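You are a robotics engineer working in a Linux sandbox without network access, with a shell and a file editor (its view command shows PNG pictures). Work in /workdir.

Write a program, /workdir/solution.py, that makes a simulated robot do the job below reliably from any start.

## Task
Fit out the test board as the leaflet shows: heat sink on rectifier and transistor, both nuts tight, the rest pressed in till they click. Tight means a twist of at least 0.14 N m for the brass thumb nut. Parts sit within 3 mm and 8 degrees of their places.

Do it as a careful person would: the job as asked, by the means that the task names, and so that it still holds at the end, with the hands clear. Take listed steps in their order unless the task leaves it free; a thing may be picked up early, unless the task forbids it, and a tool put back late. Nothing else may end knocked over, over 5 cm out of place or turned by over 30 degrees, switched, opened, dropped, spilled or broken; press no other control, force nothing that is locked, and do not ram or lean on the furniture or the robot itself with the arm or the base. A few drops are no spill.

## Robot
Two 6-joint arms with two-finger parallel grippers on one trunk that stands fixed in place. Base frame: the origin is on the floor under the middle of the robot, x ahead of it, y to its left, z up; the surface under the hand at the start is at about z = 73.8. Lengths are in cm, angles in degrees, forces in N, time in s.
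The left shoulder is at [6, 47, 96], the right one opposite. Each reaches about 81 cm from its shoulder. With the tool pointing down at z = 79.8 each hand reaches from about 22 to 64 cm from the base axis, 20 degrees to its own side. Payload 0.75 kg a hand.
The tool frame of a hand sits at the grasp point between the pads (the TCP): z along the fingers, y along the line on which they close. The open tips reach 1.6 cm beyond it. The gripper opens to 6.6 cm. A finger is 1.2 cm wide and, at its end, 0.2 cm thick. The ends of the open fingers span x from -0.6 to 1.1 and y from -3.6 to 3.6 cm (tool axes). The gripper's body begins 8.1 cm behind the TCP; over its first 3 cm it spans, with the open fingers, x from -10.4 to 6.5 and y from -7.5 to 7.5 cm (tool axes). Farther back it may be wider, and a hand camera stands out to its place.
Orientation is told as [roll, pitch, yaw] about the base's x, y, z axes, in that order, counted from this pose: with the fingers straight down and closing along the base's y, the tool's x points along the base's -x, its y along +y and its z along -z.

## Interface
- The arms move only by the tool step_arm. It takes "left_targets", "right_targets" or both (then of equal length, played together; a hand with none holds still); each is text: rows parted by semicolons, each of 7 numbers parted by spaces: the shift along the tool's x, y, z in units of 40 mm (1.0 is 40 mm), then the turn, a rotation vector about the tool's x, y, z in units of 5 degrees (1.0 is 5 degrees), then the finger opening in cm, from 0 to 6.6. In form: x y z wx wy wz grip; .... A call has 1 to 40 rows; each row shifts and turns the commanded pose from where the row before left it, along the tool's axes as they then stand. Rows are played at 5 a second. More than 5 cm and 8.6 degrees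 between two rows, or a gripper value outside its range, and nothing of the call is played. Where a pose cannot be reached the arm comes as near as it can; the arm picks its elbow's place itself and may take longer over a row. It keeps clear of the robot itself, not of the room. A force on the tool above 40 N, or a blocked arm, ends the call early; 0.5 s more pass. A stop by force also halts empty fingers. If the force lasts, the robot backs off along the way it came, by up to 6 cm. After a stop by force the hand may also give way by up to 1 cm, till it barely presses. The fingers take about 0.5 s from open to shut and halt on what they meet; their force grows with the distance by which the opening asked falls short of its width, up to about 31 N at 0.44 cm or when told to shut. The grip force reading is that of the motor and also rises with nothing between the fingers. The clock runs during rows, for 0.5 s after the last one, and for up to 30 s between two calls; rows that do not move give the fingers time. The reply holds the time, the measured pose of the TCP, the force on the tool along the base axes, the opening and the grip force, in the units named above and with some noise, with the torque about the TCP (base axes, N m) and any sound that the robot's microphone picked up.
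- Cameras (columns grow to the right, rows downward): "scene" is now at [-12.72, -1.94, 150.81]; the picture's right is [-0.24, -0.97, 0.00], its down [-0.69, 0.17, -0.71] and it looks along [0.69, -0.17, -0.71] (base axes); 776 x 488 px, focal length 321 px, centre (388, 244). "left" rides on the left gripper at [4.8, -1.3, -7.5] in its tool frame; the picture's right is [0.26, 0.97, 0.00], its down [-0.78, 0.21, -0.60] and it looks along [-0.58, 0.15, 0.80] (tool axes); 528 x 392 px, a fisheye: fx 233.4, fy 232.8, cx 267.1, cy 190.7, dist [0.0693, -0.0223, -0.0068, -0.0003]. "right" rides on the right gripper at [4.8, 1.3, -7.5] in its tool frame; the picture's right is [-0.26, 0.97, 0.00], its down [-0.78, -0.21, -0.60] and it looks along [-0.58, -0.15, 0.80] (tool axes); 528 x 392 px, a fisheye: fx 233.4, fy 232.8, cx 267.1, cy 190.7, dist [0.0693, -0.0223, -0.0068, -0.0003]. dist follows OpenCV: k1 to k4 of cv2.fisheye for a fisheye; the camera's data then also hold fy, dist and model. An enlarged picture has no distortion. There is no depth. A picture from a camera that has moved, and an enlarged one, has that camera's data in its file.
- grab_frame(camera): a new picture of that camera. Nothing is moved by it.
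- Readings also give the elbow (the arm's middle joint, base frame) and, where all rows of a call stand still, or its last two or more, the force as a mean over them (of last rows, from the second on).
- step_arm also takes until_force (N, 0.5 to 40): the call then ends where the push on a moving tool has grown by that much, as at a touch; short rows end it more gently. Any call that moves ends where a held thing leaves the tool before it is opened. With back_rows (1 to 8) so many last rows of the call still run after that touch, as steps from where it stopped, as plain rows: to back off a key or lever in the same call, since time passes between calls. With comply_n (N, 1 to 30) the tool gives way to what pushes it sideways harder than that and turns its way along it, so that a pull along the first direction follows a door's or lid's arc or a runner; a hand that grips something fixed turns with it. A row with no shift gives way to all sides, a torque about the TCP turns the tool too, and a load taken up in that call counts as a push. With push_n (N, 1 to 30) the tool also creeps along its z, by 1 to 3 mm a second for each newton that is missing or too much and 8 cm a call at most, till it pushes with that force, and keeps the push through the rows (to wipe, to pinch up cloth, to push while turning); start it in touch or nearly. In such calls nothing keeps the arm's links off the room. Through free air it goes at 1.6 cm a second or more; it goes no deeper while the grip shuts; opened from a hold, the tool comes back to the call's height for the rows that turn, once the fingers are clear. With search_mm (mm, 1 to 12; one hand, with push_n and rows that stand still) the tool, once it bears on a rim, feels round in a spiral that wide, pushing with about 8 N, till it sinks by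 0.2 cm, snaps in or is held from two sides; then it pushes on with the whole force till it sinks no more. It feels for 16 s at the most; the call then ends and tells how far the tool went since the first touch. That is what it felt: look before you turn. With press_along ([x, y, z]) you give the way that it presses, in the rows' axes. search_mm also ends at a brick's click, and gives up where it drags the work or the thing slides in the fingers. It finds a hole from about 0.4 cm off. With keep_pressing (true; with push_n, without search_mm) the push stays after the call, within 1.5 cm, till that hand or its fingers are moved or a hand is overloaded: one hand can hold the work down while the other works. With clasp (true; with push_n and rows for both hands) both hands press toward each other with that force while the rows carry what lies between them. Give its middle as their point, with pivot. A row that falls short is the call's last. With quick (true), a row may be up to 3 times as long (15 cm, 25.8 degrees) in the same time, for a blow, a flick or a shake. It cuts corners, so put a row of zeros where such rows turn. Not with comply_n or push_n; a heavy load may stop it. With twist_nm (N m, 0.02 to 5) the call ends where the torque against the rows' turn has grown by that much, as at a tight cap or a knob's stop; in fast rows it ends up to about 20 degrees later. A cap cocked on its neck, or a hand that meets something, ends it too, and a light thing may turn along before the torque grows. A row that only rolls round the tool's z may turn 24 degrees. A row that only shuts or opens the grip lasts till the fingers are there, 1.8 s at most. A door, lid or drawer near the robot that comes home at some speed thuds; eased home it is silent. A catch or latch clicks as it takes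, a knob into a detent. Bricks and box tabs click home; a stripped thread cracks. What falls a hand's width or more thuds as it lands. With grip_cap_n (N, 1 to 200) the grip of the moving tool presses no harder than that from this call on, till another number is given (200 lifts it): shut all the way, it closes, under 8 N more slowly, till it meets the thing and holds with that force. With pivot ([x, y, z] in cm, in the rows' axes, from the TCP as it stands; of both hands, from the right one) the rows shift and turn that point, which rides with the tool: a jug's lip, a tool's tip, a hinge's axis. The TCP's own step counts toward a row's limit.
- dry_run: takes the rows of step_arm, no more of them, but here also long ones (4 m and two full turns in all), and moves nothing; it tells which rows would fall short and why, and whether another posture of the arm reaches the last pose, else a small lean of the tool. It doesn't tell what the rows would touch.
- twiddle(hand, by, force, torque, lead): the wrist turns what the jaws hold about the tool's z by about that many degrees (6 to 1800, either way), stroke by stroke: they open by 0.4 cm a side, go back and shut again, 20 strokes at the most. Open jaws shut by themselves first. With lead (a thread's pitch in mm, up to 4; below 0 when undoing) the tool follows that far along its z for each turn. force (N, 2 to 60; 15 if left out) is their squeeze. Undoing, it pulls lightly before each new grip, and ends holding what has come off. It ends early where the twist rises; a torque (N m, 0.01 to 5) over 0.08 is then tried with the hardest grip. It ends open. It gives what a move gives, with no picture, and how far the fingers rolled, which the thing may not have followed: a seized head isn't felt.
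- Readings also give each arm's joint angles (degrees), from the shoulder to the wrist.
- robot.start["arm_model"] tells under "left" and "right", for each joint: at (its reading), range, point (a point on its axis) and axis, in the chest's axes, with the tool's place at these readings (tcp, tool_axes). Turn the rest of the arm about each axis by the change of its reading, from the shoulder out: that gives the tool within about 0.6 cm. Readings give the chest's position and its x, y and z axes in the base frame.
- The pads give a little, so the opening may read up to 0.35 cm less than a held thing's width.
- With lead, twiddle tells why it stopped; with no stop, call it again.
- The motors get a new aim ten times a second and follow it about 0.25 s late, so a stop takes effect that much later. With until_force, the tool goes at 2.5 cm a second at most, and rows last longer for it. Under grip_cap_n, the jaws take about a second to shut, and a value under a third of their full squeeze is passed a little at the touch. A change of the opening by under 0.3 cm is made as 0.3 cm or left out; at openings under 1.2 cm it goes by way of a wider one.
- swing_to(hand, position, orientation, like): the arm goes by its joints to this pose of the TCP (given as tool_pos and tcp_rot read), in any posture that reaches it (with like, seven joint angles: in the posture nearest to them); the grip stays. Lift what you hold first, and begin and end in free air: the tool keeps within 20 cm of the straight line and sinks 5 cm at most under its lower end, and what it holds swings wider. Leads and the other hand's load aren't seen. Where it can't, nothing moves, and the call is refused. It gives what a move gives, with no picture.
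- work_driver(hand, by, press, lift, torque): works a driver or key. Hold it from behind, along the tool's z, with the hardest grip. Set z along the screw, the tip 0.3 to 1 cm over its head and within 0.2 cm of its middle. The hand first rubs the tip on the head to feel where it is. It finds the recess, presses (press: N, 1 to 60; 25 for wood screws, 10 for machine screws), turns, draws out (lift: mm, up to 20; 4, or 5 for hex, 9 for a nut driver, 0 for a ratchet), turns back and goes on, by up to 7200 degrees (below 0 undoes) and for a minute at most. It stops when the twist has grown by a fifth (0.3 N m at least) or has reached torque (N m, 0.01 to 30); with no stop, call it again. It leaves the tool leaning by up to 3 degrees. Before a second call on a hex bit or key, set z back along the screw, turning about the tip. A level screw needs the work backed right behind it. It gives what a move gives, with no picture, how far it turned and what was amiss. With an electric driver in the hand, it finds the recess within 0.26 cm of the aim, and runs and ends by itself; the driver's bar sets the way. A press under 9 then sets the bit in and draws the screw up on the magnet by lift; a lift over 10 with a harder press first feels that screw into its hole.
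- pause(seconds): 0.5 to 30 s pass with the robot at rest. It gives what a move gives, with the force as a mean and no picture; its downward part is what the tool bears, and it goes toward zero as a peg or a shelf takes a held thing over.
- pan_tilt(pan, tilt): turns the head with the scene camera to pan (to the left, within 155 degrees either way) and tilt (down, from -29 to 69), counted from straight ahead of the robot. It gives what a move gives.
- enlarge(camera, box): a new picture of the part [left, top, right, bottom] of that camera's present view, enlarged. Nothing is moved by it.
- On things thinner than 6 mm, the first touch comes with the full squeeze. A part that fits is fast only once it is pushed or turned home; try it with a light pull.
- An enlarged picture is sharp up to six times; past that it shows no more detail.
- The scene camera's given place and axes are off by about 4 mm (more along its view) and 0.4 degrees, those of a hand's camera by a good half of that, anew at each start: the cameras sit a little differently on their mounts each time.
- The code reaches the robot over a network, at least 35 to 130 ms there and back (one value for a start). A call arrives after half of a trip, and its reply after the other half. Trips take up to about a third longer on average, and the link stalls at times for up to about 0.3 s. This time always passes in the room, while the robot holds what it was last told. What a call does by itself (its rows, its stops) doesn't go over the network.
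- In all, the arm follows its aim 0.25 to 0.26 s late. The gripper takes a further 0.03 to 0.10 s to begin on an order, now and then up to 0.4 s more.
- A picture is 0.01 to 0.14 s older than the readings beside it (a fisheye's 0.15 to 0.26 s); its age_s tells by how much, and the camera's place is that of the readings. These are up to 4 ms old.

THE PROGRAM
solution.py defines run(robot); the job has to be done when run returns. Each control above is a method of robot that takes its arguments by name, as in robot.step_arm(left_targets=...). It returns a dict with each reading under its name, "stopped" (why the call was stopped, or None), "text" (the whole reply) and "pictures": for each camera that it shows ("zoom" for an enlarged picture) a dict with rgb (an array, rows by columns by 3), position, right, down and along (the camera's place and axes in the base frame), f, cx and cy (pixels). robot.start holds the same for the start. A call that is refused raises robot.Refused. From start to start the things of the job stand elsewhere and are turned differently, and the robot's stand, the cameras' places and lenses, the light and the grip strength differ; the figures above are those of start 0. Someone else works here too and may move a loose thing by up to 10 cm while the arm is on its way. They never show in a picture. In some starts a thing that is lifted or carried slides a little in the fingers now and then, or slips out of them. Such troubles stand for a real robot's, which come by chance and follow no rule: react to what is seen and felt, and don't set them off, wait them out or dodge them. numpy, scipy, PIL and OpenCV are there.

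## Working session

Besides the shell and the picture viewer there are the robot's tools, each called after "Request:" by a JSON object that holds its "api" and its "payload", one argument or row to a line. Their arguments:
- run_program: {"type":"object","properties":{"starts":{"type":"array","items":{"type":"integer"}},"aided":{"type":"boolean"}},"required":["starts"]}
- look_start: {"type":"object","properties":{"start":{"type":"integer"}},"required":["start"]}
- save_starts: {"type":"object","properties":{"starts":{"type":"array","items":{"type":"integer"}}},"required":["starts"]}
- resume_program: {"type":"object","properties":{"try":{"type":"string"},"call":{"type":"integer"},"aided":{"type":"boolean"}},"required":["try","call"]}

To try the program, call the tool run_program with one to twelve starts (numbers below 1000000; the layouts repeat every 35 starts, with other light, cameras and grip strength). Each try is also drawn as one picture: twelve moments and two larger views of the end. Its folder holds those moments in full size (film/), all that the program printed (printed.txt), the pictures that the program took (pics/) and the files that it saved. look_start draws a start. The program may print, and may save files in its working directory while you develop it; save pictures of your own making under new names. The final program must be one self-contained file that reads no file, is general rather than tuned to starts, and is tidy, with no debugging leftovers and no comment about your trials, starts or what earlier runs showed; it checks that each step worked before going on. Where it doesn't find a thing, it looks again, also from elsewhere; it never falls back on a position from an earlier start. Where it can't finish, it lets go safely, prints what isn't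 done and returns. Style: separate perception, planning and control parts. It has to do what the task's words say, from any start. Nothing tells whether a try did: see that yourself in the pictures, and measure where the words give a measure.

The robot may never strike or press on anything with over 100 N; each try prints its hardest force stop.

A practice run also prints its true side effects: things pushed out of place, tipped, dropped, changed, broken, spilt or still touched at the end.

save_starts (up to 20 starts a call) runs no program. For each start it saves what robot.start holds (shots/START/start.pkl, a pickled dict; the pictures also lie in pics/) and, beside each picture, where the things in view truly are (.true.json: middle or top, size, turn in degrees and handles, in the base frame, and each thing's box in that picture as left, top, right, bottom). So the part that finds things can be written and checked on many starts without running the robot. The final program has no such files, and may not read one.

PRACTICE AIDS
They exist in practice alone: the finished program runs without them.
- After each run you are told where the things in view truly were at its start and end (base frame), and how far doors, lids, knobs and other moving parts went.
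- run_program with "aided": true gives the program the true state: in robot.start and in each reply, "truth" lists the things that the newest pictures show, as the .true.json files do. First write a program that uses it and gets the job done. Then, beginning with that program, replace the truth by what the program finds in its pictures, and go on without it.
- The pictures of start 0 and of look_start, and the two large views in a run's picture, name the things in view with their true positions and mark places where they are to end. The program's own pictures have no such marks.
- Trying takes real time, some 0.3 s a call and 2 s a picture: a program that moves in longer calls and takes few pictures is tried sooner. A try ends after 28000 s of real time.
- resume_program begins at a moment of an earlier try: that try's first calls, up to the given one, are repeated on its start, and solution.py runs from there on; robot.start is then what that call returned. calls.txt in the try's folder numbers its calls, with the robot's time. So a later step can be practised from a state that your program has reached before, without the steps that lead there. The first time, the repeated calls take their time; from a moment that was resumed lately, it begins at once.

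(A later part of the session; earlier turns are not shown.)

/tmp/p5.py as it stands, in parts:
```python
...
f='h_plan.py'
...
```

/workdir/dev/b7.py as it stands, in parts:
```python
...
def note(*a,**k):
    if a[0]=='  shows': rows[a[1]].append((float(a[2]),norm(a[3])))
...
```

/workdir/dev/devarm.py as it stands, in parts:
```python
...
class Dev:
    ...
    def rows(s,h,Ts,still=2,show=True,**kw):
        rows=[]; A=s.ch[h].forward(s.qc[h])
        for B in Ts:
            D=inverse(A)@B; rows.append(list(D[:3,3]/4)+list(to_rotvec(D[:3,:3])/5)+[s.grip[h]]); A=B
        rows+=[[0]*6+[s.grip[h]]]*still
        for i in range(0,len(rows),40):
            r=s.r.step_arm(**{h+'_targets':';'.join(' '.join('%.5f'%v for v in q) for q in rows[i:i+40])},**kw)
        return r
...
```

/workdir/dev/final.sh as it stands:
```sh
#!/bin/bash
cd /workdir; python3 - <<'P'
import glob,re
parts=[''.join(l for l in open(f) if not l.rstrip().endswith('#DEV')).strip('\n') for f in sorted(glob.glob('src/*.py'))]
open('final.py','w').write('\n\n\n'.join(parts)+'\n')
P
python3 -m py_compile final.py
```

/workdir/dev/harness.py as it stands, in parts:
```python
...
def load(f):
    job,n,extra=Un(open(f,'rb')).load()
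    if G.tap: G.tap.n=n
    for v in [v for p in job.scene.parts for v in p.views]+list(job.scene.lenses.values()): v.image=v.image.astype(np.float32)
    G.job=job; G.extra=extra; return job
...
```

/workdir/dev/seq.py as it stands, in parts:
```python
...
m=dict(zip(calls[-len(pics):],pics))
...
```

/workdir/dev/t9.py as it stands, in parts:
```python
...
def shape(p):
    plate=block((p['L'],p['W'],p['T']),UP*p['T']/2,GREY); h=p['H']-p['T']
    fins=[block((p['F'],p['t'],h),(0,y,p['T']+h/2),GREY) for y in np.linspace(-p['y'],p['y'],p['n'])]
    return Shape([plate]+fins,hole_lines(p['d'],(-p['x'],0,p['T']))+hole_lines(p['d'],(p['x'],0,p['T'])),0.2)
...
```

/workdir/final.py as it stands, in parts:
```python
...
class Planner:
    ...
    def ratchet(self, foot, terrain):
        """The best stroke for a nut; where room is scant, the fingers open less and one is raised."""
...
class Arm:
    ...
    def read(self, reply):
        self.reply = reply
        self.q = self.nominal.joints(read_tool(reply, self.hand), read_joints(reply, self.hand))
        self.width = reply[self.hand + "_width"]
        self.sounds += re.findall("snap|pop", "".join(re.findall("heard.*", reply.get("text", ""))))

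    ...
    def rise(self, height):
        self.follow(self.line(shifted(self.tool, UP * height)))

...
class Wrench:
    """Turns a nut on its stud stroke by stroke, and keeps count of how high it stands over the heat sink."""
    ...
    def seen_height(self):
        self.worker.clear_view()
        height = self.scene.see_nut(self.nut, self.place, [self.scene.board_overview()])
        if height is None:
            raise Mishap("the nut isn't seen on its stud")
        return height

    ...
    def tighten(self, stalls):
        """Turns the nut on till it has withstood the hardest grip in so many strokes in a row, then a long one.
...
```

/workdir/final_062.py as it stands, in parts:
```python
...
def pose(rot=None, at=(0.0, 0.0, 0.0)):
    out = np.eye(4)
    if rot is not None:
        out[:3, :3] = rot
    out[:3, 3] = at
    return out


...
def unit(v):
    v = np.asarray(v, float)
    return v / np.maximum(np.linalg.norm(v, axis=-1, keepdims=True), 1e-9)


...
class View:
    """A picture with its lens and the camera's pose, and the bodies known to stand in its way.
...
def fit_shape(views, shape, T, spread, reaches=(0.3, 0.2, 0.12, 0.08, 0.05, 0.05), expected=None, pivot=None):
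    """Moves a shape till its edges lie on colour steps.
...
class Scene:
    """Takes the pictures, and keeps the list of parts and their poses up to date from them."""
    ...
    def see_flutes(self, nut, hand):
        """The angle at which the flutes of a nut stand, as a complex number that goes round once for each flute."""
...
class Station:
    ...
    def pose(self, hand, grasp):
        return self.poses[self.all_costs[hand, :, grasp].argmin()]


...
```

```bash
cd /workdir && awk '$2>600 && $2<1130' runs/062_start1569/calls.txt | cut -c1-110 | awk '{printf "%s %s %s | ", $1,$2,$4} END{print ""}' | cut -c1-6000; ls runs/062_start1569/pics | grep png | sed -n '95,175p' | tr '\n' ' '; cat dev/seq.py
```

```text
229 604.4 step_arm | 230 605.7 step_arm | 231 611.3 step_arm | 232 613.3 step_arm | 233 619.3 step_arm | 234 620.6 step_arm | 235 626.2 step_arm | 236 628.0 step_arm | 237 634.0 step_arm | 238 635.3 step_arm | 239 640.9 step_arm | 240 642.6 step_arm | 241 648.6 step_arm | 242 650.0 step_arm | 243 655.5 step_arm | 244 657.3 step_arm | 245 663.3 step_arm | 246 664.9 step_arm | 247 666.2 step_arm | 248 671.9 step_arm | 249 673.7 step_arm | 250 679.7 step_arm | 251 681.0 step_arm | 252 686.6 step_arm | 253 688.2 step_arm | 254 695.0 step_arm | 255 695.8 swing_to | 256 702.2 step_arm | 257 702.2 enlarge | 258 704.2 step_arm | 259 707.8 step_arm | 260 709.2 step_arm | 261 714.7 step_arm | 262 716.1 step_arm | 263 722.1 step_arm | 264 723.5 step_arm | 265 729.1 step_arm | 266 730.6 step_arm | 267 736.6 step_arm | 268 738.0 step_arm | 269 743.5 step_arm | 270 745.7 step_arm | 271 751.7 step_arm | 272 753.3 step_arm | 273 754.9 step_arm | 274 756.4 step_arm | 275 757.8 step_arm | 276 763.3 step_arm | 277 765.5 step_arm | 278 771.5 step_arm | 279 772.9 step_arm |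 280 778.4 step_arm | 281 780.6 step_arm | 282 786.6 step_arm | 283 788.0 step_arm | 284 793.5 step_arm | 285 795.3 step_arm | 286 801.3 step_arm | 287 802.6 step_arm | 288 808.2 step_arm | 289 810.2 step_arm | 290 816.2 step_arm | 291 817.7 step_arm | 292 819.5 step_arm | 293 821.3 step_arm | 294 822.6 step_arm | 295 828.2 step_arm | 296 830.0 step_arm | 297 835.3 step_arm | 298 837.1 step_arm | 299 838.5 step_arm | 300 842.6 step_arm | 301 844.0 step_arm | 302 846.1 step_arm | 303 852.1 step_arm | 304 852.9 swing_to | 305 852.9 enlarge | 306 859.2 step_arm | 307 859.5 enlarge | 308 861.6 step_arm | 309 865.0 step_arm | 310 866.3 step_arm | 311 871.5 step_arm | 312 873.3 step_arm | 313 878.8 step_arm | 314 880.2 step_arm | 315 885.3 step_arm | 316 887.1 step_arm | 317 892.7 step_arm | 318 894.0 step_arm | 319 899.2 step_arm | 320 901.0 step_arm | 321 906.8 step_arm | 322 908.2 step_arm | 323 913.3 step_arm | 324 915.5 step_arm | 325 921.1 step_arm | 326 922.5 step_arm | 327 927.6 step_arm | 328 929.4 step_arm | 329 935.0 step_arm | 330 936.4 step_arm | 331 941.6 step_arm | 332 943.3 step_arm | 333 948.9 step_arm | 334 950.3 step_arm | 335 955.4 step_arm | 336 957.2 step_arm | 337 962.8 step_arm | 338 964.5 step_arm | 339 965.9 step_arm | 340 971.1 step_arm | 341 972.9 step_arm | 342 978.4 step_arm | 343 980.0 step_arm | 344 981.8 step_arm | 345 983.1 step_arm | 346 988.3 step_arm | 347 990.5 step_arm | 348 996.0 step_arm | 349 997.5 step_arm | 350 1002.7 step_arm | 351 1004.5 step_arm | 352 1010.0 step_arm | 353 1011.4 step_arm | 354 1016.6 step_arm | 355 1018.8 step_arm | 356 1024.5 step_arm | 357 1025.8 step_arm | 358 1031.0 step_arm | 359 1032.8 step_arm | 360 1038.3 step_arm | 361 1039.9 step_arm | 362 1041.5 step_arm | 363 1043.0 step_arm | 364 1044.4 step_arm | 365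 1049.6 step_arm | 366 1051.8 step_arm | 367 1057.3 step_arm | 368 1058.7 step_arm | 369 1063.8 step_arm | 370 1065.6 step_arm | 371 1071.2 step_arm | 372 1073.0 step_arm | 373 1074.3 step_arm | 374 1079.5 step_arm | 375 1081.3 step_arm | 376 1086.8 step_arm | 377 1088.6 step_arm | 378 1090.0 step_arm | 379 1095.1 step_arm | 380 1096.9 step_arm | 381 1102.5 step_arm | 382 1103.8 step_arm | 383 1109.0 step_arm | 384 1110.8 step_arm | 385 1116.5 step_arm | 386 1117.9 step_arm | 387 1123.1 step_arm | 388 1124.8 step_arm | 
1072_zoom.png 1074_zoom.png 1075_zoom.png 1076_zoom.png 1077_zoom.png 1078_zoom.png 1079_zoom.png 1080_zoom.png 1081_zoom.png 1082_zoom.png 1084_zoom.png 1086_zoom.png 1088_zoom.png 1089_zoom.png 1090_zoom.png 1091_zoom.png 1092_zoom.png 1093_zoom.png 1094_zoom.png 1095_zoom.png 1096_zoom.png 1098_zoom.png 1100_zoom.png 1103_zoom.png 1104_zoom.png 1105_zoom.png 1106_zoom.png 1107_zoom.png 1108_zoom.png 1109_zoom.png 1110_zoom.png 1111_zoom.png 1113_zoom.png 1115_zoom.png 1117_zoom.png 1118_zoom.png 1119_zoom.png 111_zoom.png 1120_zoom.png 1121_zoom.png 1122_zoom.png 1123_zoom.png 1124_zoom.png 1125_zoom.png 1128_zoom.png 1130_zoom.png 116_zoom.png 118_zoom.png 122_zoom.png 124_zoom.png 131_zoom.png 133_zoom.png 134_zoom.png 142_zoom.png 147_zoom.png 149_zoom.png 152_zoom.png 160_zoom.png 163_zoom.png 164_zoom.png 176_zoom.png 178_zoom.png 182_zoom.png 192_zoom.png 194_zoom.png 195_zoom.png 205_zoom.png 207_zoom.png 298_zoom.png 350_zoom.png 352_zoom.png 443_zoom.png 481_zoom.png 483_zoom.png 485_zoom.png 493_zoom.png 498_zoom.png 503_zoom.png 508_zoom.png 513_zoom.png 518_zoom.png import sys, glob, os, json
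import numpy as np, cv2
run=sys.argv[1]; a,b=int(sys.argv[2]),int(sys.argv[3]); step=int(sys.argv[4]) if len(sys.argv)>4 else 1
W=int(sys.argv[5]) if len(sys.argv)>5 else 260
d='/workdir/runs/'+run
calls=[int(l.split()[0]) for l in open(d+'/calls.txt') if 'enlarge' in l]
pics=sorted(glob.glob(d+'/pics/*_zoom.png'),key=lambda f:int(f.split('/')[-1].split('_')[0]))
m=dict(zip(calls[-len(pics):],pics))
ims=[]
for n in [k for k in sorted(m) if a<=k<=b][::step]:
    im=cv2.imread(m[n]); s=min(W/im.shape[1],W*0.8/im.shape[0]); im=cv2.resize(im,None,fx=s,fy=s,interpolation=cv2.INTER_AREA)
    t=np.zeros((int(W*0.8)+1,W+1,3),np.uint8); t[:im.shape[0],:im.shape[1]]=im
    cv2.putText(t,str(n),(3,16),0,0.55,(0,255,255),2); ims.append(t)
c=1560//W
while len(ims)%c: ims.append(np.zeros_like(ims[0]))
cv2.imwrite('/workdir/pics/m.png',np.vstack([np.hstack(ims[k:k+c]) for k in range(0,len(ims),c)]))
```

```bash
cd /workdir && OMP_NUM_THREADS=1 python dev/seq.py 062_start1569 190 560 1 220 && python -c "
import cv2; print(cv2.imread('pics/m.png').shape)"; grep -n "def see_flutes" -B45 -A28 solution.py | cut -d- -f2- | cut -c1-125
```

```text
(885, 1547, 3)
        fits = [self.fit_on_board(views, part, guess, (0.12, 0.12, 0.1, 2, 2, 3)) for guess in guesses]
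        pictures = [Features(self.screened(view, part).within(board), place.at) for view, board in views]
        fit = max(fits, key=lambda fit: fit.support + 0.04 * (fit is fits[0])
                  + 0.5 * np.mean([features.lining(kind, fit.pose) for features in pictures]))
        part.pose = self.rig.board @ fit.pose
        miss = norm(apply(fit.pose, kind.middle) - apply(guesses[0], kind.middle))
        leeway = 0.28 if place.wall_height else 0.55
        return fit.support > 0.45 and miss < leeway and angle_between(fit.pose[:3, 2], UP) < 4.0

    def see_nut(self, nut, place, views):
        """Corrects the pose of a nut on its stud, and tells how high it stands; None if it isn't there."""
        fits = [self.fit_on_board(views, nut, shifted(place.pose, UP * height), (0.03, 0.03, 0.2, 0.3, 0.3, 0.3))
                for height in (0.1, 0.55, 1.0)]
        fit = max(fits, key=lambda fit: fit.support)
        nut.pose = self.rig.board @ fit.pose
        return fit.pose[2, 3] - place.at[2] if fit.support > 0.5 else None

    def still_shows(self, part, view, board):
        """Whether a view shows a part, by its edges and its colours, where it was; less will do after a close look."""
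        fit = self.fit_on_board([(view, board)], part, inverse(self.rig.board) @ part.pose, (0.1, 0.1, 0.1, 2, 2, 2))
        centre = apply(fit.pose, part.kind.middle)
        score = Features(self.screened(view, part).within(board), centre).match(part.kind, fit.pose, centre[None])[0]
        return score > (0.1 if part.views else 0.23) and norm(centre - apply(part.place.pose, part.kind.middle)) < 0.35

    def covered(self, part, view):
        """Whether a known thing hides the top of a part in a view."""
        return not self.screened(view, part).unblocked(apply(part.pose, UP[None] * part.kind.size[2]))[0]

    def review(self):
        """Forgets those parts that were put in their places and are now seen not to be there; True if none are."""
        view, board = self.board_overview()
        placed = [part for part in self.parts if part.place]
        for part in placed:
            if part.place.fixing == SCREWED:
                there = self.see_nut(part, part.place, [(view, board)]) is not None
            elif part.place.fixing == LAID:
                there = (any(other.place.step > part.place.step for other in placed) or self.covered(part, view)
                         or self.see_in_place(part, part.place, [(view, board)]))
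            else:
                there = self.still_shows(part, view, board)
            if not there:
                print(f"The {part.kind.name} isn't seen in its place any more.")
                self.forget(part)
        return all(part in self.parts for part in placed)

1595:    def see_flutes(self, nut, hand):
        """The angle at which the flutes of a nut stand, as a complex number that goes round once for each flute."""
        view = self.look(hand, nut.centre, 4.0)
        T = fit_shape([view], nut.kind.shape, nut.pose, (0.2, 0.2, 0.1, 0.3, 0.3, 0.1)).pose
        ring = circle(2.08, 360)
        flank = np.array([T[:3, 3] + ring + UP * height for height in np.arange(0.6, 1.1, 0.1)])
        facing = (unit(view.eye - flank[-1]) * unit(ring)).sum(1) > 0.12
        facing &= view.shows(flank[0]) & view.shows(flank[-1])
        tones = np.log(sample(view.image, view.project(flank)) + 25.0).mean(0)
        steps = np.linalg.norm(np.roll(tones, 1, 0) - np.roll(tones, -1, 0), axis=1)[facing]
        steps = steps / (steps + np.median(steps) * 2 + 1e-6) if len(steps) else steps
        waves = ((ring[facing] @ (1, 1j, 0)) / 1.04) ** FLUTES
        return (steps - steps.sum() / max(len(steps), 1)) @ waves


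def overlap(one, other):
    """Whether the middle of either part lies in or close by the other."""
    return any(solid.depth(apply(inverse(a.pose), b.centre)) < 0.4 * b.kind.size.min()
               for a, b in ((one, other), (other, one)) for solid in a.kind.solids)


# =============================================================================================
# Planning: free space, grasps and regrasps
# =============================================================================================

def skin(solids, spacing):
    """Points spread over the faces of solids."""
    points = []
    for solid in solids:
```

View /workdir/pics/m.png

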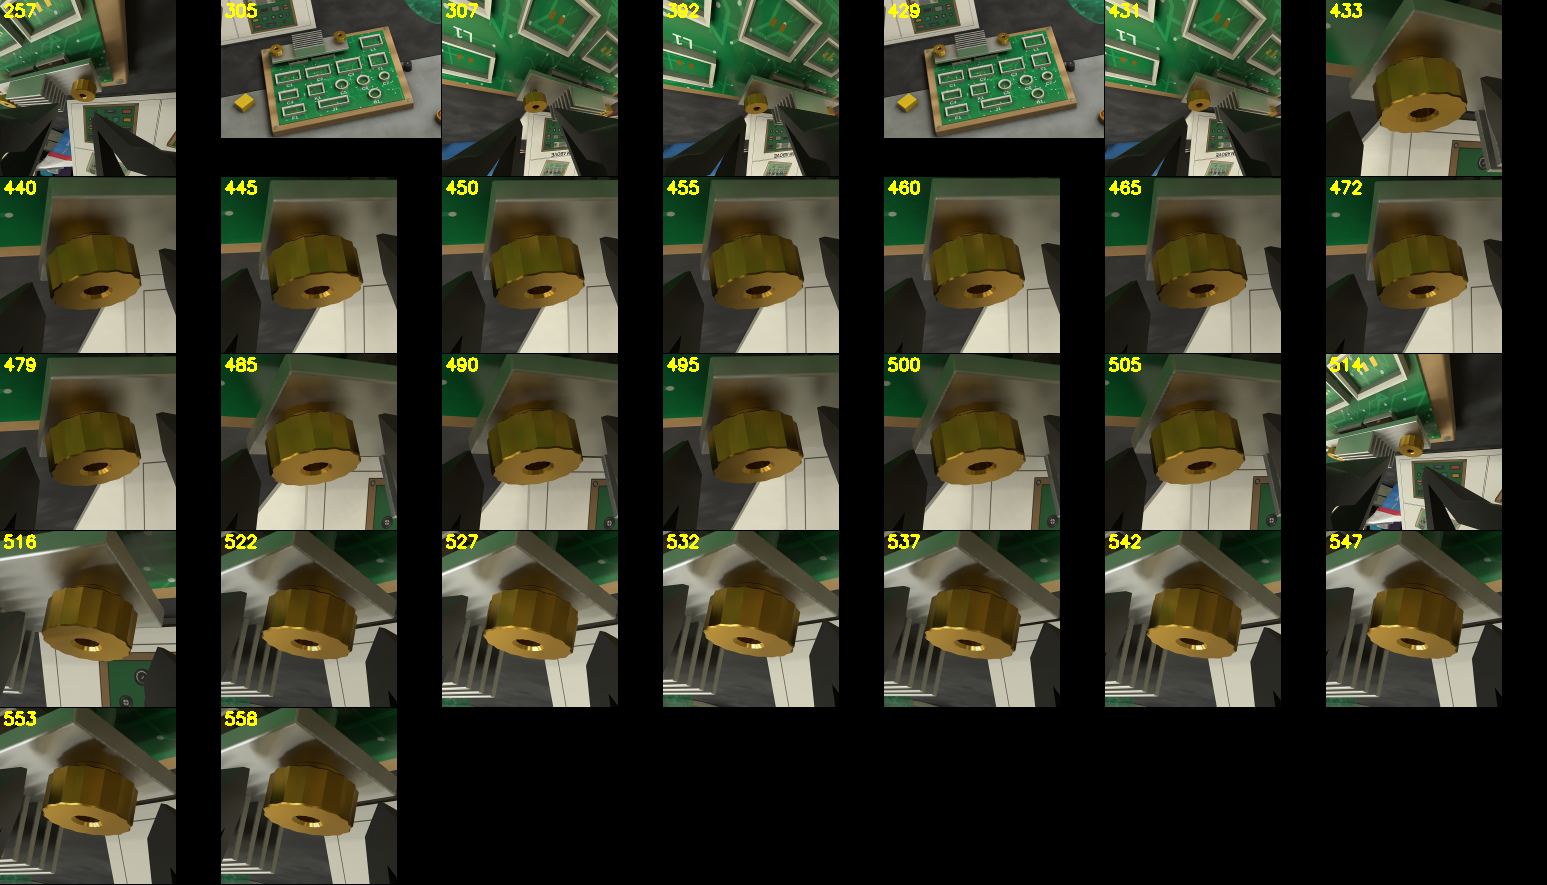

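```bash
cd /workdir && OMP_NUM_THREADS=1 python dev/seq.py 062_start1569 552 760 1 220 && python -c "
import cv2; print(cv2.imread('pics/m.png').shape)"; grep -v "^truly" runs/062_start1569/printed.txt | head -30 | cut -c1-200
```

```text
(1062, 1547, 3)
Trouble: the nut doesn't get tight
Trouble: the nut doesn't get tight
Trouble: the nut doesn't get tight
Trouble: the nut doesn't get tight
Trouble: the nut doesn't get tight
Trouble: the nut doesn't get tight
Trouble: the nut doesn't get tight
Trouble: the nut doesn't get tight
Trouble: the nut doesn't get tight
Trouble: the nut doesn't get tight
Trouble: the nut doesn't get tight
Trouble: the nut doesn't get tight
Trouble: the nut doesn't get tight
Trouble: the nut doesn't get tight
Trouble: the nut doesn't get tight
Not done: choke not in place, transformer not in place, grey capacitor not in place, black capacitor not in place, black capacitor not in place, purple can not in place, blue can not in place, blue ca
```

View /workdir/pics/m.png

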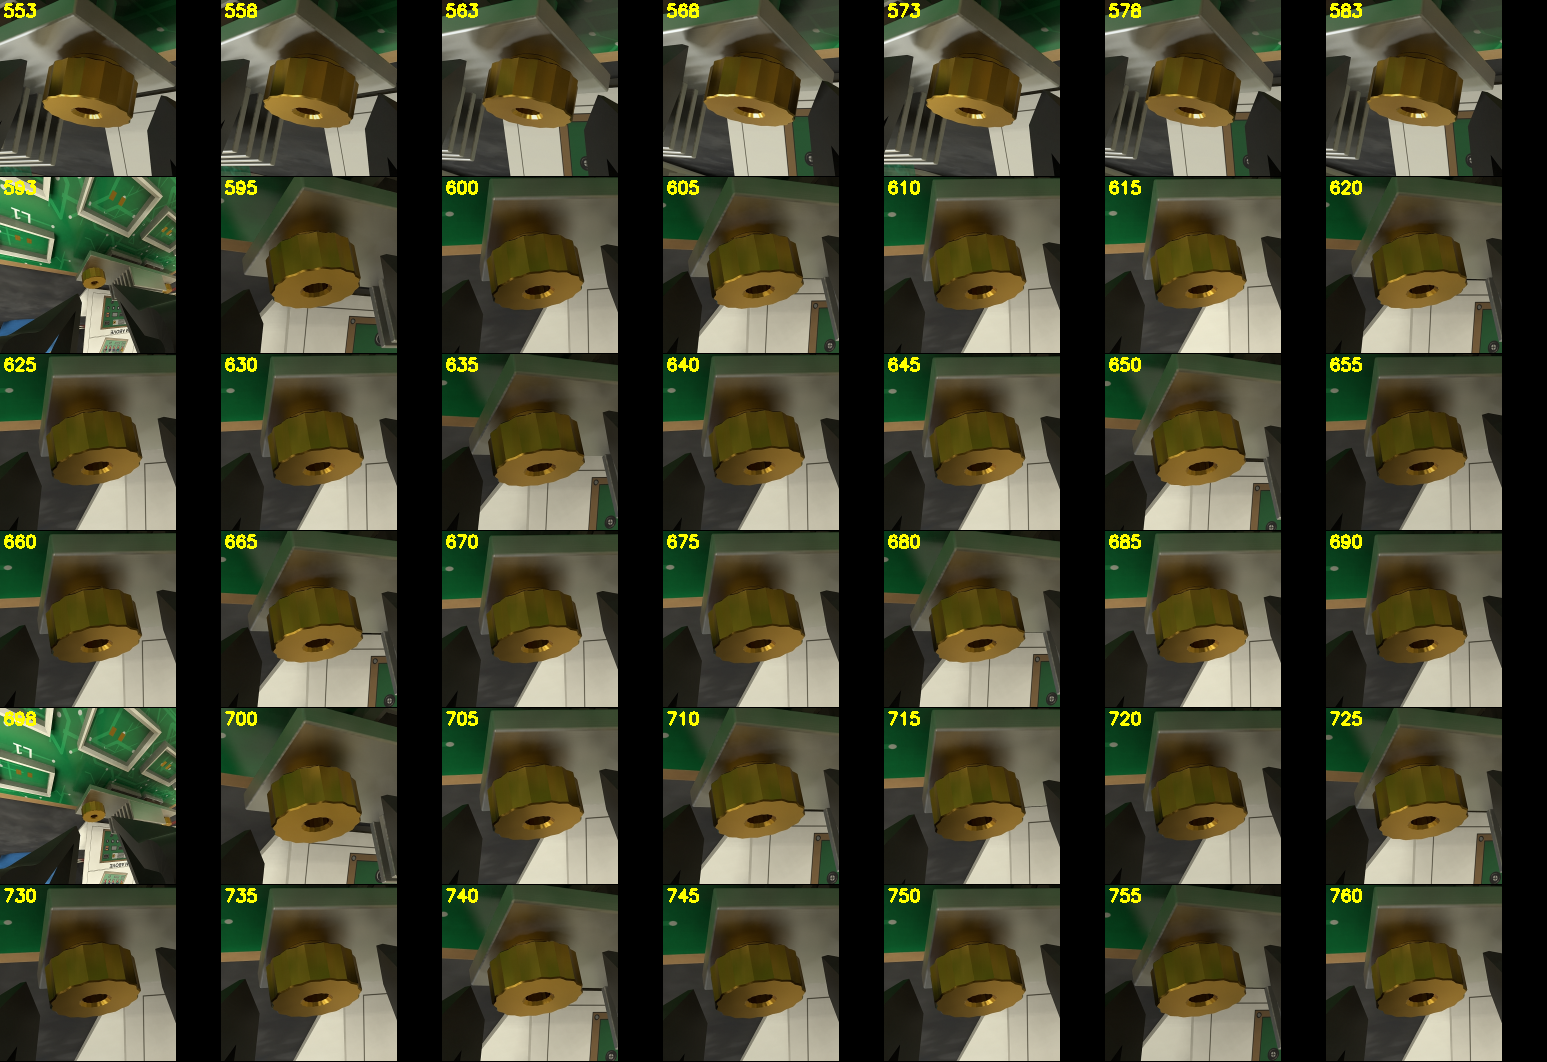

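```bash
cd /workdir && grep -n "^class View" -A42 solution.py | cut -d- -f2- | cut -c1-130; grep -n "    def look(self" -A26 solution.py | cut -d- -f2-; grep -n "^FLUTES\|^PITCH\|FIRST_THREAD =\|FLUTES =\|FLUTES," solution.py | head -5; sed -n '1,200p' runs/062_start1569/pics/$(ls runs/062_start1569/pics | grep json | tail -1) | tr -d ' \n' | cut -c1-600; echo; grep -n "def poses" -A14 solution.py | cut -d- -f2-; sed -n '2792,2871p' solution.py
```

```text
567:class View:
    """A picture with its lens and the camera's pose, and the bodies known to stand in its way.

    reading is what the robot told of that pose: joint angles for a hand, the pose itself for the head.
    """

    def __init__(self, picture, camera="scene", reading=None):
        self.image = cv2.GaussianBlur(picture["rgb"].astype(np.float32), (0, 0), 0.7)
        self.pose = camera_pose(picture)
        self.camera, self.reading = camera, self.pose if reading is None else reading
        self.focal = np.array([picture["f"], picture.get("fy", picture["f"])], float)
        self.centre = np.array([picture["cx"], picture["cy"]], float) - 0.5
        self.bend = np.array(picture["dist"], float) if picture.get("model") == "fisheye" else None
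        self.size = np.array(self.image.shape[1::-1])
        self.blockers, self.cast = [], np.ones(3)

    def balanced(self, tones):
        """Tones without the camera's colour cast; what is clipped stays so."""
        return np.stack([np.interp(tones[..., i], (0, 200, 255), (0, min(200 / cast, 250), 255))
                         for i, cast in enumerate(self.cast)], -1).astype(np.float32)

    @property
    def eye(self):
        return self.pose[:3, 3]

    def within(self, frame):
        """The same view, told in another frame."""
        other, back = copy.copy(self), inverse(frame)
        other.pose = back @ self.pose
        other.blockers = [(back @ T, solids, grow) for T, solids, grow in self.blockers]
        return other

    def behind(self, bodies, point, radius):
        """The same view with those of some more bodies in its way that may hide a ball around a point.

        Each body is given by its pose, its solids and a margin.
        """
        other, ray = copy.copy(self), unit(point - self.eye)
        other.blockers, distance = list(self.blockers), norm(point - self.eye)
        for T, solids, grow in bodies:
            offsets = apply(T, [solid.middle for solid in solids]) - self.eye
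            along = np.clip(offsets @ ray, 0, distance)
            gaps = np.linalg.norm(offsets - along[:, None] * ray, axis=1) - radius * along / distance
1316:    def look(self, camera, point, size):
        """An enlarged view of so many cm around a point."""
        lens = self.lenses[camera]
        joints = None if camera == "scene" else self.arms[camera].q
        lens.pose = self.rig.camera(camera, lens.reading if joints is None else joints)
        half = size / 2 / norm(point - lens.eye) * lens.focal[0] * (lens.size / lens.size[1] if joints is None else 1)
        half = np.clip(half, lens.size / 13 if joints is None else 30, lens.size / 2 - 1 if joints is None else 130)
        middle = np.clip(lens.project(point), half, lens.size - half)
        reply = self.robot.enlarge(camera=camera, box=np.r_[middle - half, middle + half].astype(int).tolist())
        view = self.rig.view(reply["pictures"]["zoom"], camera, joints)
        view.cast = self.cast(camera)
        bodies = []
        for hand, arm in self.arms.items():
            fingers, rest = arm_bodies(arm)
            bodies += fingers + ([] if hand == camera else rest)
        return view.behind(bodies, point, size)

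    def look_at(self, camera, part):
        return self.look(camera, part.centre, part.kind.span + 3.0)

    def others(self, part):
        return [other for other in self.parts if other is not part]

    def screened(self, view, part, centre=None):
        """A view with the things in its way that may hide a part."""
        bodies = [(other.pose, other.kind.solids, 0.06) for other in self.others(part)]
        bodies += [(self.rig.board, BOARD_BODIES, -0.03)]
398:PITCH, FLUTES, FIRST_THREAD = 0.08, 16, 0.53
{"position":[52.08,-12.7,83.97],"right":[-0.4552,0.8704,0.1877],"down":[0.339,-0.0255,0.9405],"along":[0.8234,0.4916,-0.2834],"f":331.5,"cx":298.5,"cy":406.7,"age_s":0.2}

1763:    def poses(self, angle, height):
        """Poses for a stroke of about so many degrees that begins at a height."""
        count = min(len(self.tools), 1 + max(1, round(angle / self.step)))
        first = (len(self.tools) - count) // 2
        return np.array([shifted(T, UP * max(0.0, height - PITCH * i * self.step / 360))
                         for i, T in enumerate(self.tools[first:first + count])])

    def between(self, one, other):
        """The poses from the one turned most like one pose back to that most like another."""
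        start, end = (np.abs(self.tools[:, :3, :3] - T[:3, :3]).sum((1, 2)).argmin() for T in (one, other))
        return self.tools[np.linspace(start, end, 1 + abs(end - start)).round().astype(int)]


def paced(path):
    """Every so many postures of a fine path, so that no joint has to hurry from one to the next."""
            elif worker.pick(part, transfer):
                if transfer.final:
                    fix(place, inverse(self.rig.board) @ transfer.end)
                    break
                worker.put_down(transfer.end)
        else:
            raise Mishap(f"the {place.kind.name} keeps lying wrong")
        part.place = place

    def free_hands(self):
        """Sets down what is still held, and takes both arms out of the way."""
        worker, hold = self.worker, self.worker.hold
        if hold and not hold.renew():
            worker.hold = None
            self.scene.forget(hold.part)
        for arm in self.arms.values():
            if arm.astray and not (worker.hold and hold.arm is arm):
                arm.loosen(grip_cap_n=Worker.FULL_GRIP)
            arm.regain()
        if worker.hold:
            worker.set_aside()
        worker.clear_view()

    def recover(self):
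        """Frees the hands after a mishap, notes where they were, and looks at the table and the board anew."""
        for hand, arm in self.arms.items():
            if not self.worker.parked(arm):
                self.planner.failures.setdefault(hand, []).append(arm.tool)
        self.free_hands()
        self.survey()
        if not self.scene.review():
            self.survey()

    def advance(self):
        """Does the next thing that the leaflet asks for; at the end, looks whether all is still in place."""
        places = self.scene.open_places()
        step = [place for place in places if place.step == places[0].step]
        if not self.prepared:
            self.prepare()
        elif (not step or step[0].fixing == CLICKED) and not self.worker.nuts_tight:
            self.worker.tighten_nuts()
        elif step:
            self.bring(self.planner.next_place(step, [part for part in self.scene.parts if part.place]))
        else:
            self.worker.clear_view()
            if not self.scene.review():
                raise Mishap("the board doesn't pass its last check")
            self.checked = True

    def build(self):
        in_a_row = in_all = 0
        while not self.checked and in_a_row < self.TRIES_IN_A_ROW and in_all < self.TRIES_IN_ALL:
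            try:
                if in_a_row and self.prepared:
                    self.recover()
                self.advance()
                in_a_row, self.planner.failures = 0, {}
            except self.troubles as trouble:
                in_a_row, in_all = in_a_row + 1, in_all + 1
                print("Trouble:", trouble)

    def give_up(self):
        """Lets go safely and tells what isn't done."""
        for _ in range(2 * self.prepared):
            try:
                self.free_hands()
            except self.troubles as trouble:
                print("Trouble:", trouble)
        undone = [f"{place.kind.name} not in place" for place in self.scene.open_places()]
        undone += ["nuts not tight"] * (not self.worker.nuts_tight)
        print("Not done:", ", ".join(undone) or "the last check of the board")


def run(robot):
    job = Job(robot)
    job.build()
    if job.checked:
        print("The board is fitted out.")
    else:
        job.give_up()
```

```bash
cd /workdir && cat > dev/b15.py <<'EOF'
import sys, glob, json, numpy as np, cv2
sys.path.insert(0,'/workdir')
import final_062 as S
run=sys.argv[1]; a,b=int(sys.argv[2]),int(sys.argv[3])
d='/workdir/runs/'+run
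calls=[int(l.split()[0]) for l in open(d+'/calls.txt') if 'enlarge' in l]
pics=sorted(glob.glob(d+'/pics/*_zoom.png'),key=lambda f:int(f.split('/')[-1].split('_')[0]))
m=dict(zip(calls[-len(pics):],pics))
kind=[p.kind for p in S.PLACES if p.fixing==S.SCREWED][0]
class Fake:
    def look(self,h,p,s): return self.view
class Nut: pass
prev=None
for n in [k for k in sorted(m) if a<=k<=b]:
    pic=json.load(open(m[n][:-4]+'.json')); pic['rgb']=cv2.imread(m[n])[...,::-1]
    v=S.View(pic,'right'); f=Fake(); f.view=v
    h,w=pic['rgb'].shape[:2]
    hsv=cv2.cvtColor(np.ascontiguousarray(pic['rgb']),cv2.COLOR_RGB2HSV)
    mask=(hsv[...,0]>12)&(hsv[...,0]<35)&(hsv[...,1]>170)&(hsv[...,2]>50)
    ys,xs=np.nonzero(mask); c=np.array([np.median(xs),np.median(ys)])
    ray=v.pose[:3,:3]@S.unit(np.r_[(c-v.centre)/v.focal,1])
    fits=[S.fit_shape([v],kind.shape,S.pose(None,v.eye+ray*D-S.UP*0.8),(0.4,0.4,0.4,3,3,0.1)) for D in (8,9,10,11)]
    fit=max(fits,key=lambda x:x.support)
    nut=Nut(); nut.kind=kind; nut.pose=S.pose(None,fit.pose[:3,3]); nut.centre=None
    z=S.Scene.see_flutes(f,nut,'right')
    az=np.degrees(np.arctan2(*(v.eye-fit.pose[:3,3])[1::-1]))
    print(n,'az %.0f support %.2f |z| %.1f phase %.2f'%(az,fit.support,abs(z),np.angle(z)), '' if prev is None else 'd %.2f'%np.angle(z*np.conj(prev)))
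    prev=z
EOF
OMP_NUM_THREADS=1 timeout 200 python dev/b15.py 062_start1569 595 690 2>&1 | tail -25
```

```text
595 az -148 support 0.59 |z| 4.4 phase 2.80 
600 az -166 support 0.63 |z| 2.0 phase 2.83 d 0.03
605 az -155 support 0.55 |z| 5.3 phase -1.81 d 1.64
610 az -167 support 0.49 |z| 0.1 phase -3.04 d -1.23
615 az -167 support 0.52 |z| 4.9 phase -1.66 d 1.38
620 az -155 support 0.63 |z| 6.1 phase -2.10 d -0.44
625 az -167 support 0.49 |z| 2.0 phase -2.64 d -0.54
630 az -167 support 0.50 |z| 2.3 phase -2.75 d -0.11
635 az -154 support 0.60 |z| 1.0 phase 2.24 d -1.29
640 az -167 support 0.51 |z| 1.8 phase -1.81 d 2.23
645 az -167 support 0.47 |z| 3.0 phase -3.04 d -1.23
650 az -154 support 0.73 |z| 0.7 phase -1.10 d 1.94
655 az -166 support 0.64 |z| 2.3 phase -1.56 d -0.45
660 az -166 support 0.52 |z| 3.2 phase 1.03 d 2.59
665 az -154 support 0.64 |z| 6.9 phase -1.20 d -2.24
670 az -167 support 0.49 |z| 4.4 phase 0.50 d 1.71
675 az -167 support 0.47 |z| 3.9 phase 0.99 d 0.49
680 az -155 support 0.56 |z| 4.3 phase -1.88 d -2.87
685 az -167 support 0.49 |z| 1.8 phase 3.11 d -1.30
690 az -167 support 0.47 |z| 1.4 phase 2.24 d -0.87
```

```bash
cd /workdir && cat > dev/b16.py <<'EOF'
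import sys, glob, numpy as np, cv2
d='/workdir/runs/062_start1569'
calls=[int(l.split()[0]) for l in open(d+'/calls.txt') if 'enlarge' in l]
pics=sorted(glob.glob(d+'/pics/*_zoom.png'),key=lambda f:int(f.split('/')[-1].split('_')[0]))
m=dict(zip(calls[-len(pics):],pics))
cols=[]
for group in ([600,610,615,625,630,640,645,655],[605,620,635,650,665,680,710,725]):
    ref=cv2.imread(m[group[0]]); H,W=ref.shape[:2]
    x0,x1,y0,y1=int(W*.22),int(W*.85),int(H*.28),int(H*.78)
    t=ref[y0:y1,x0:x1]; rows=[]
    for n in group:
        im=cv2.imread(m[n]); im=cv2.resize(im,(W,H))
        r=cv2.matchTemplate(im,t,cv2.TM_CCOEFF_NORMED); _,s,_,(x,y)=cv2.minMaxLoc(r)
        c=im[y:y+t.shape[0],x:x+t.shape[1]]
        c=c[int(c.shape[0]*.2):int(c.shape[0]*.5)]
        c=np.clip(c.astype(float)*2.2,0,255).astype(np.uint8); c=cv2.resize(c,(520,110))
        cv2.putText(c,str(n),(3,16),0,0.55,(0,255,255),2); rows.append(c)
    cols.append(np.vstack(rows))
cv2.imwrite('/workdir/pics/m.png',np.hstack(cols))
EOF
python dev/b16.py
```

```text
(no output)
```

View /workdir/pics/m.png

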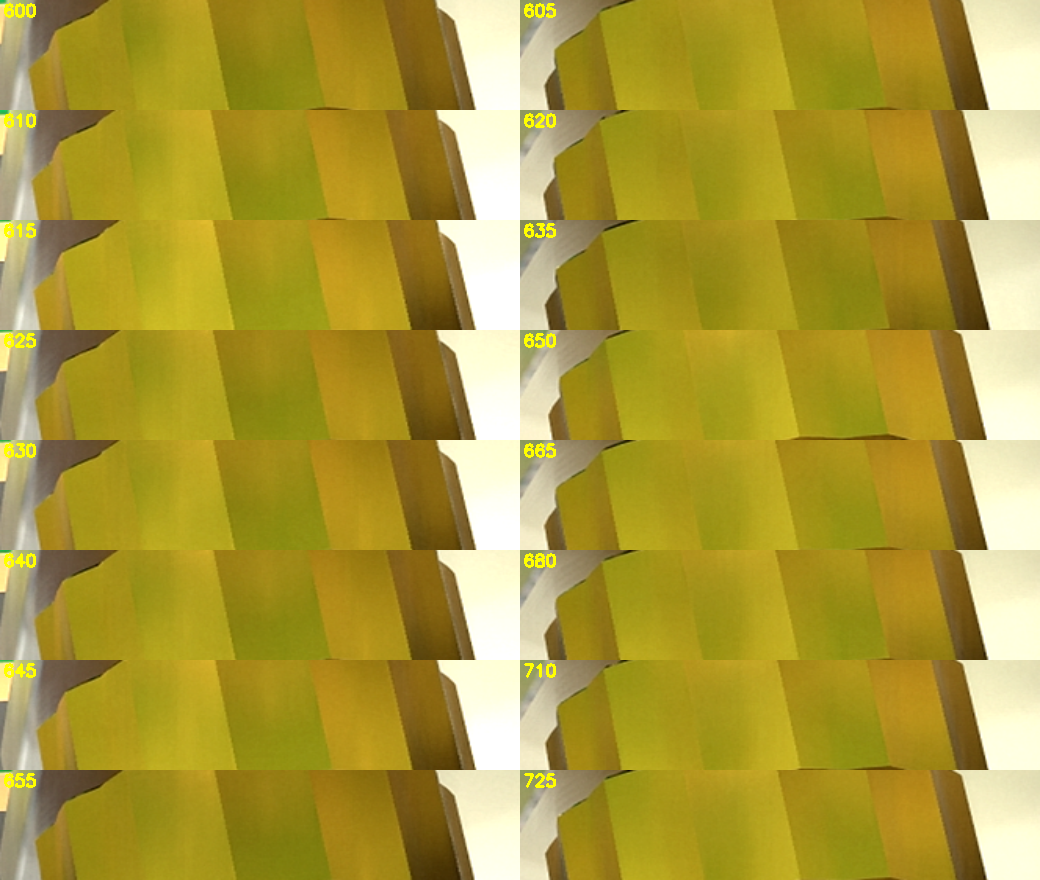

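```bash
cd /workdir && f=$(grep -l "def tighten(self" src/*) && echo $f && python - "$f" <<'EOF'
import sys
p=sys.argv[1]; s=open(p).read()
def sub(a,b):
    global s
    assert s.count(a)==1,(a,s.count(a))
    s=s.replace(a,b)
sub('''        The short strokes end half a flute on, so the flutes show whether the nut has followed.
''','''        The strokes end half a flute on, so the flutes show whether the nut has followed. They look different from
        where a stroke of another length ends, so a nut that seems to move again gets a second short stroke.
''')
sub('''        self.stalls, before = 0, self.scene.see_flutes(self.nut, self.arm.hand)
''','''        self.stalls, doubtful, before = 0, False, self.scene.see_flutes(self.nut, self.arm.hand)
''')
sub('''            if self.height < -0.3:
''','''            if self.height < -0.3:
                self.arm.rise(2.5)
                self.height = self.seen_height()
''')
sub('''flutes = 0.5 if self.stalls or self.ratchet.stroke''','''flutes = 0.5 if self.stalls or doubtful or self.ratchet.stroke''')
sub('''            if abs(np.angle(after * np.conj(before))) > 0.9:
''','''            followed = abs(np.angle(after * np.conj(before))) > 0.9
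            doubtful = followed and self.stalls > 1
            if followed:
''')
open(p,'w').write(s)
EOF
bash dev/final.sh && cp final.py solution.py && diff final_062.py solution.py; awk 'length>120' solution.py | wc -l; grep -c "#DEV\|note(" solution.py
cat > dev/b17.py <<'EOF'
import sys, types, numpy as np
sys.path.insert(0,'/workdir')
import importlib
def trial(S, bias, free, noise, seed):
    rng=np.random.default_rng(seed)
    w=S.Wrench.__new__(S.Wrench); w.height=0.08; w.nut=None
    st=dict(turned=0.0, view=0, n=0)
    w.ratchet=types.SimpleNamespace(stroke=60.0); w.arm=types.SimpleNamespace(hand='r', rise=lambda h:None)
    w.approach=lambda:None; w.seen_height=lambda:0.0
    def stroke(a):
        st['turned']=min(st['turned']+a, free); st['view']=a; st['n']+=1
        w.stalls+= w.height<w.DOWN; w.height-=S.PITCH*a/360
    w.stroke=stroke
    w.scene=types.SimpleNamespace(see_flutes=lambda n,h: np.exp(1j*(np.radians(st['turned'])*16+bias*(st['view']>20)+noise*rng.normal())))
    try: w.tighten(3)
    except S.Mishap: return 'gave up', st['n']
    return ('tight' if st['turned']>=free else 'LOOSE'), st['n']
for name in ('final_062','final'):
    S=importlib.import_module(name)
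    for bias in (0,1.2,2.0,3.1):
        r=[trial(S,bias,f,0.15,k) for k,f in enumerate(np.linspace(0,900,200))]
        print(name,'bias',bias,{k:sum(x[0]==k for x in r) for k in ('tight','LOOSE','gave up')},'strokes %.1f'%np.mean([x[1] for x in r]))
EOF
OMP_NUM_THREADS=1 python dev/b17.py
```

```text
src/k_skills.py
2694c2694,2695
<         The short strokes end half a flute on, so the flutes show whether the nut has followed.
---
>         The strokes end half a flute on, so the flutes show whether the nut has followed. They look different from
>         where a stroke of another length ends, so a nut that seems to move again gets a second short stroke.
2697c2698
<         self.stalls, before = 0, self.scene.see_flutes(self.nut, self.arm.hand)
---
>         self.stalls, doubtful, before = 0, False, self.scene.see_flutes(self.nut, self.arm.hand)
2699a2701,2702
>                 self.arm.rise(2.5)
>                 self.height = self.seen_height()
2701c2704
<             flutes = 0.5 if self.stalls or self.ratchet.stroke < 1.5 * 360 / FLUTES else 1.5
---
>             flutes = 0.5 if self.stalls or doubtful or self.ratchet.stroke < 1.5 * 360 / FLUTES else 1.5
2704c2707,2709
<             if abs(np.angle(after * np.conj(before))) > 0.9:
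---
>             followed = abs(np.angle(after * np.conj(before))) > 0.9
>             doubtful = followed and self.stalls > 1
>             if followed:
0
0
final_062 bias 0 {'tight': 200, 'LOOSE': 0, 'gave up': 0} strokes 17.8
final_062 bias 1.2 {'tight': 156, 'LOOSE': 0, 'gave up': 44} strokes 40.1
final_062 bias 2.0 {'tight': 0, 'LOOSE': 0, 'gave up': 200} strokes 61.4
final_062 bias 3.1 {'tight': 0, 'LOOSE': 0, 'gave up': 200} strokes 61.4
final bias 0 {'tight': 200, 'LOOSE': 0, 'gave up': 0} strokes 17.8
final bias 1.2 {'tight': 200, 'LOOSE': 0, 'gave up': 0} strokes 19.7
final bias 2.0 {'tight': 200, 'LOOSE': 0, 'gave up': 0} strokes 19.8
final bias 3.1 {'tight': 200, 'LOOSE': 0, 'gave up': 0} strokes 19.8
```

```bash
cd /workdir && OMP_NUM_THREADS=1 python dev/endpics.py pics/e1.png 062_start1542 062_start1544 062_start1546 062_start1548 062_start1550 062_start1552 062_start1555 062_start1556 062_start1558 062_start1561 062_start1564 2>&1 | tail -3; cat dev/endpics.py | head -20
```

```text
062_start1558 1020_zoom.png (488, 776, 3)
062_start1561 1058_zoom.png (488, 776, 3)
062_start1564 1421_zoom.png (488, 776, 3)
import sys, glob, os, json
import numpy as np, cv2
runs=sys.argv[2:]
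ims=[]
for r in runs:
    fs=sorted(glob.glob(f'/workdir/runs/{r}/pics/*_zoom.png'), key=lambda p:int(os.path.basename(p).split('_')[0]))
    im=cv2.imread(fs[-1]); print(r, os.path.basename(fs[-1]), im.shape)
    im=cv2.resize(im,(640,int(640*im.shape[0]/im.shape[1])),interpolation=cv2.INTER_AREA)
    cv2.putText(im,r,(5,20),cv2.FONT_HERSHEY_SIMPLEX,0.6,(0,255,255),2)
    ims.append(im)
h=max(i.shape[0] for i in ims)
ims=[np.pad(i,((0,h-i.shape[0]),(0,0),(0,0))) for i in ims]
while len(ims)%2: ims.append(np.zeros_like(ims[0]))
cv2.imwrite(sys.argv[1],np.vstack([np.hstack(ims[k:k+2]) for k in range(0,len(ims),2)]))
```

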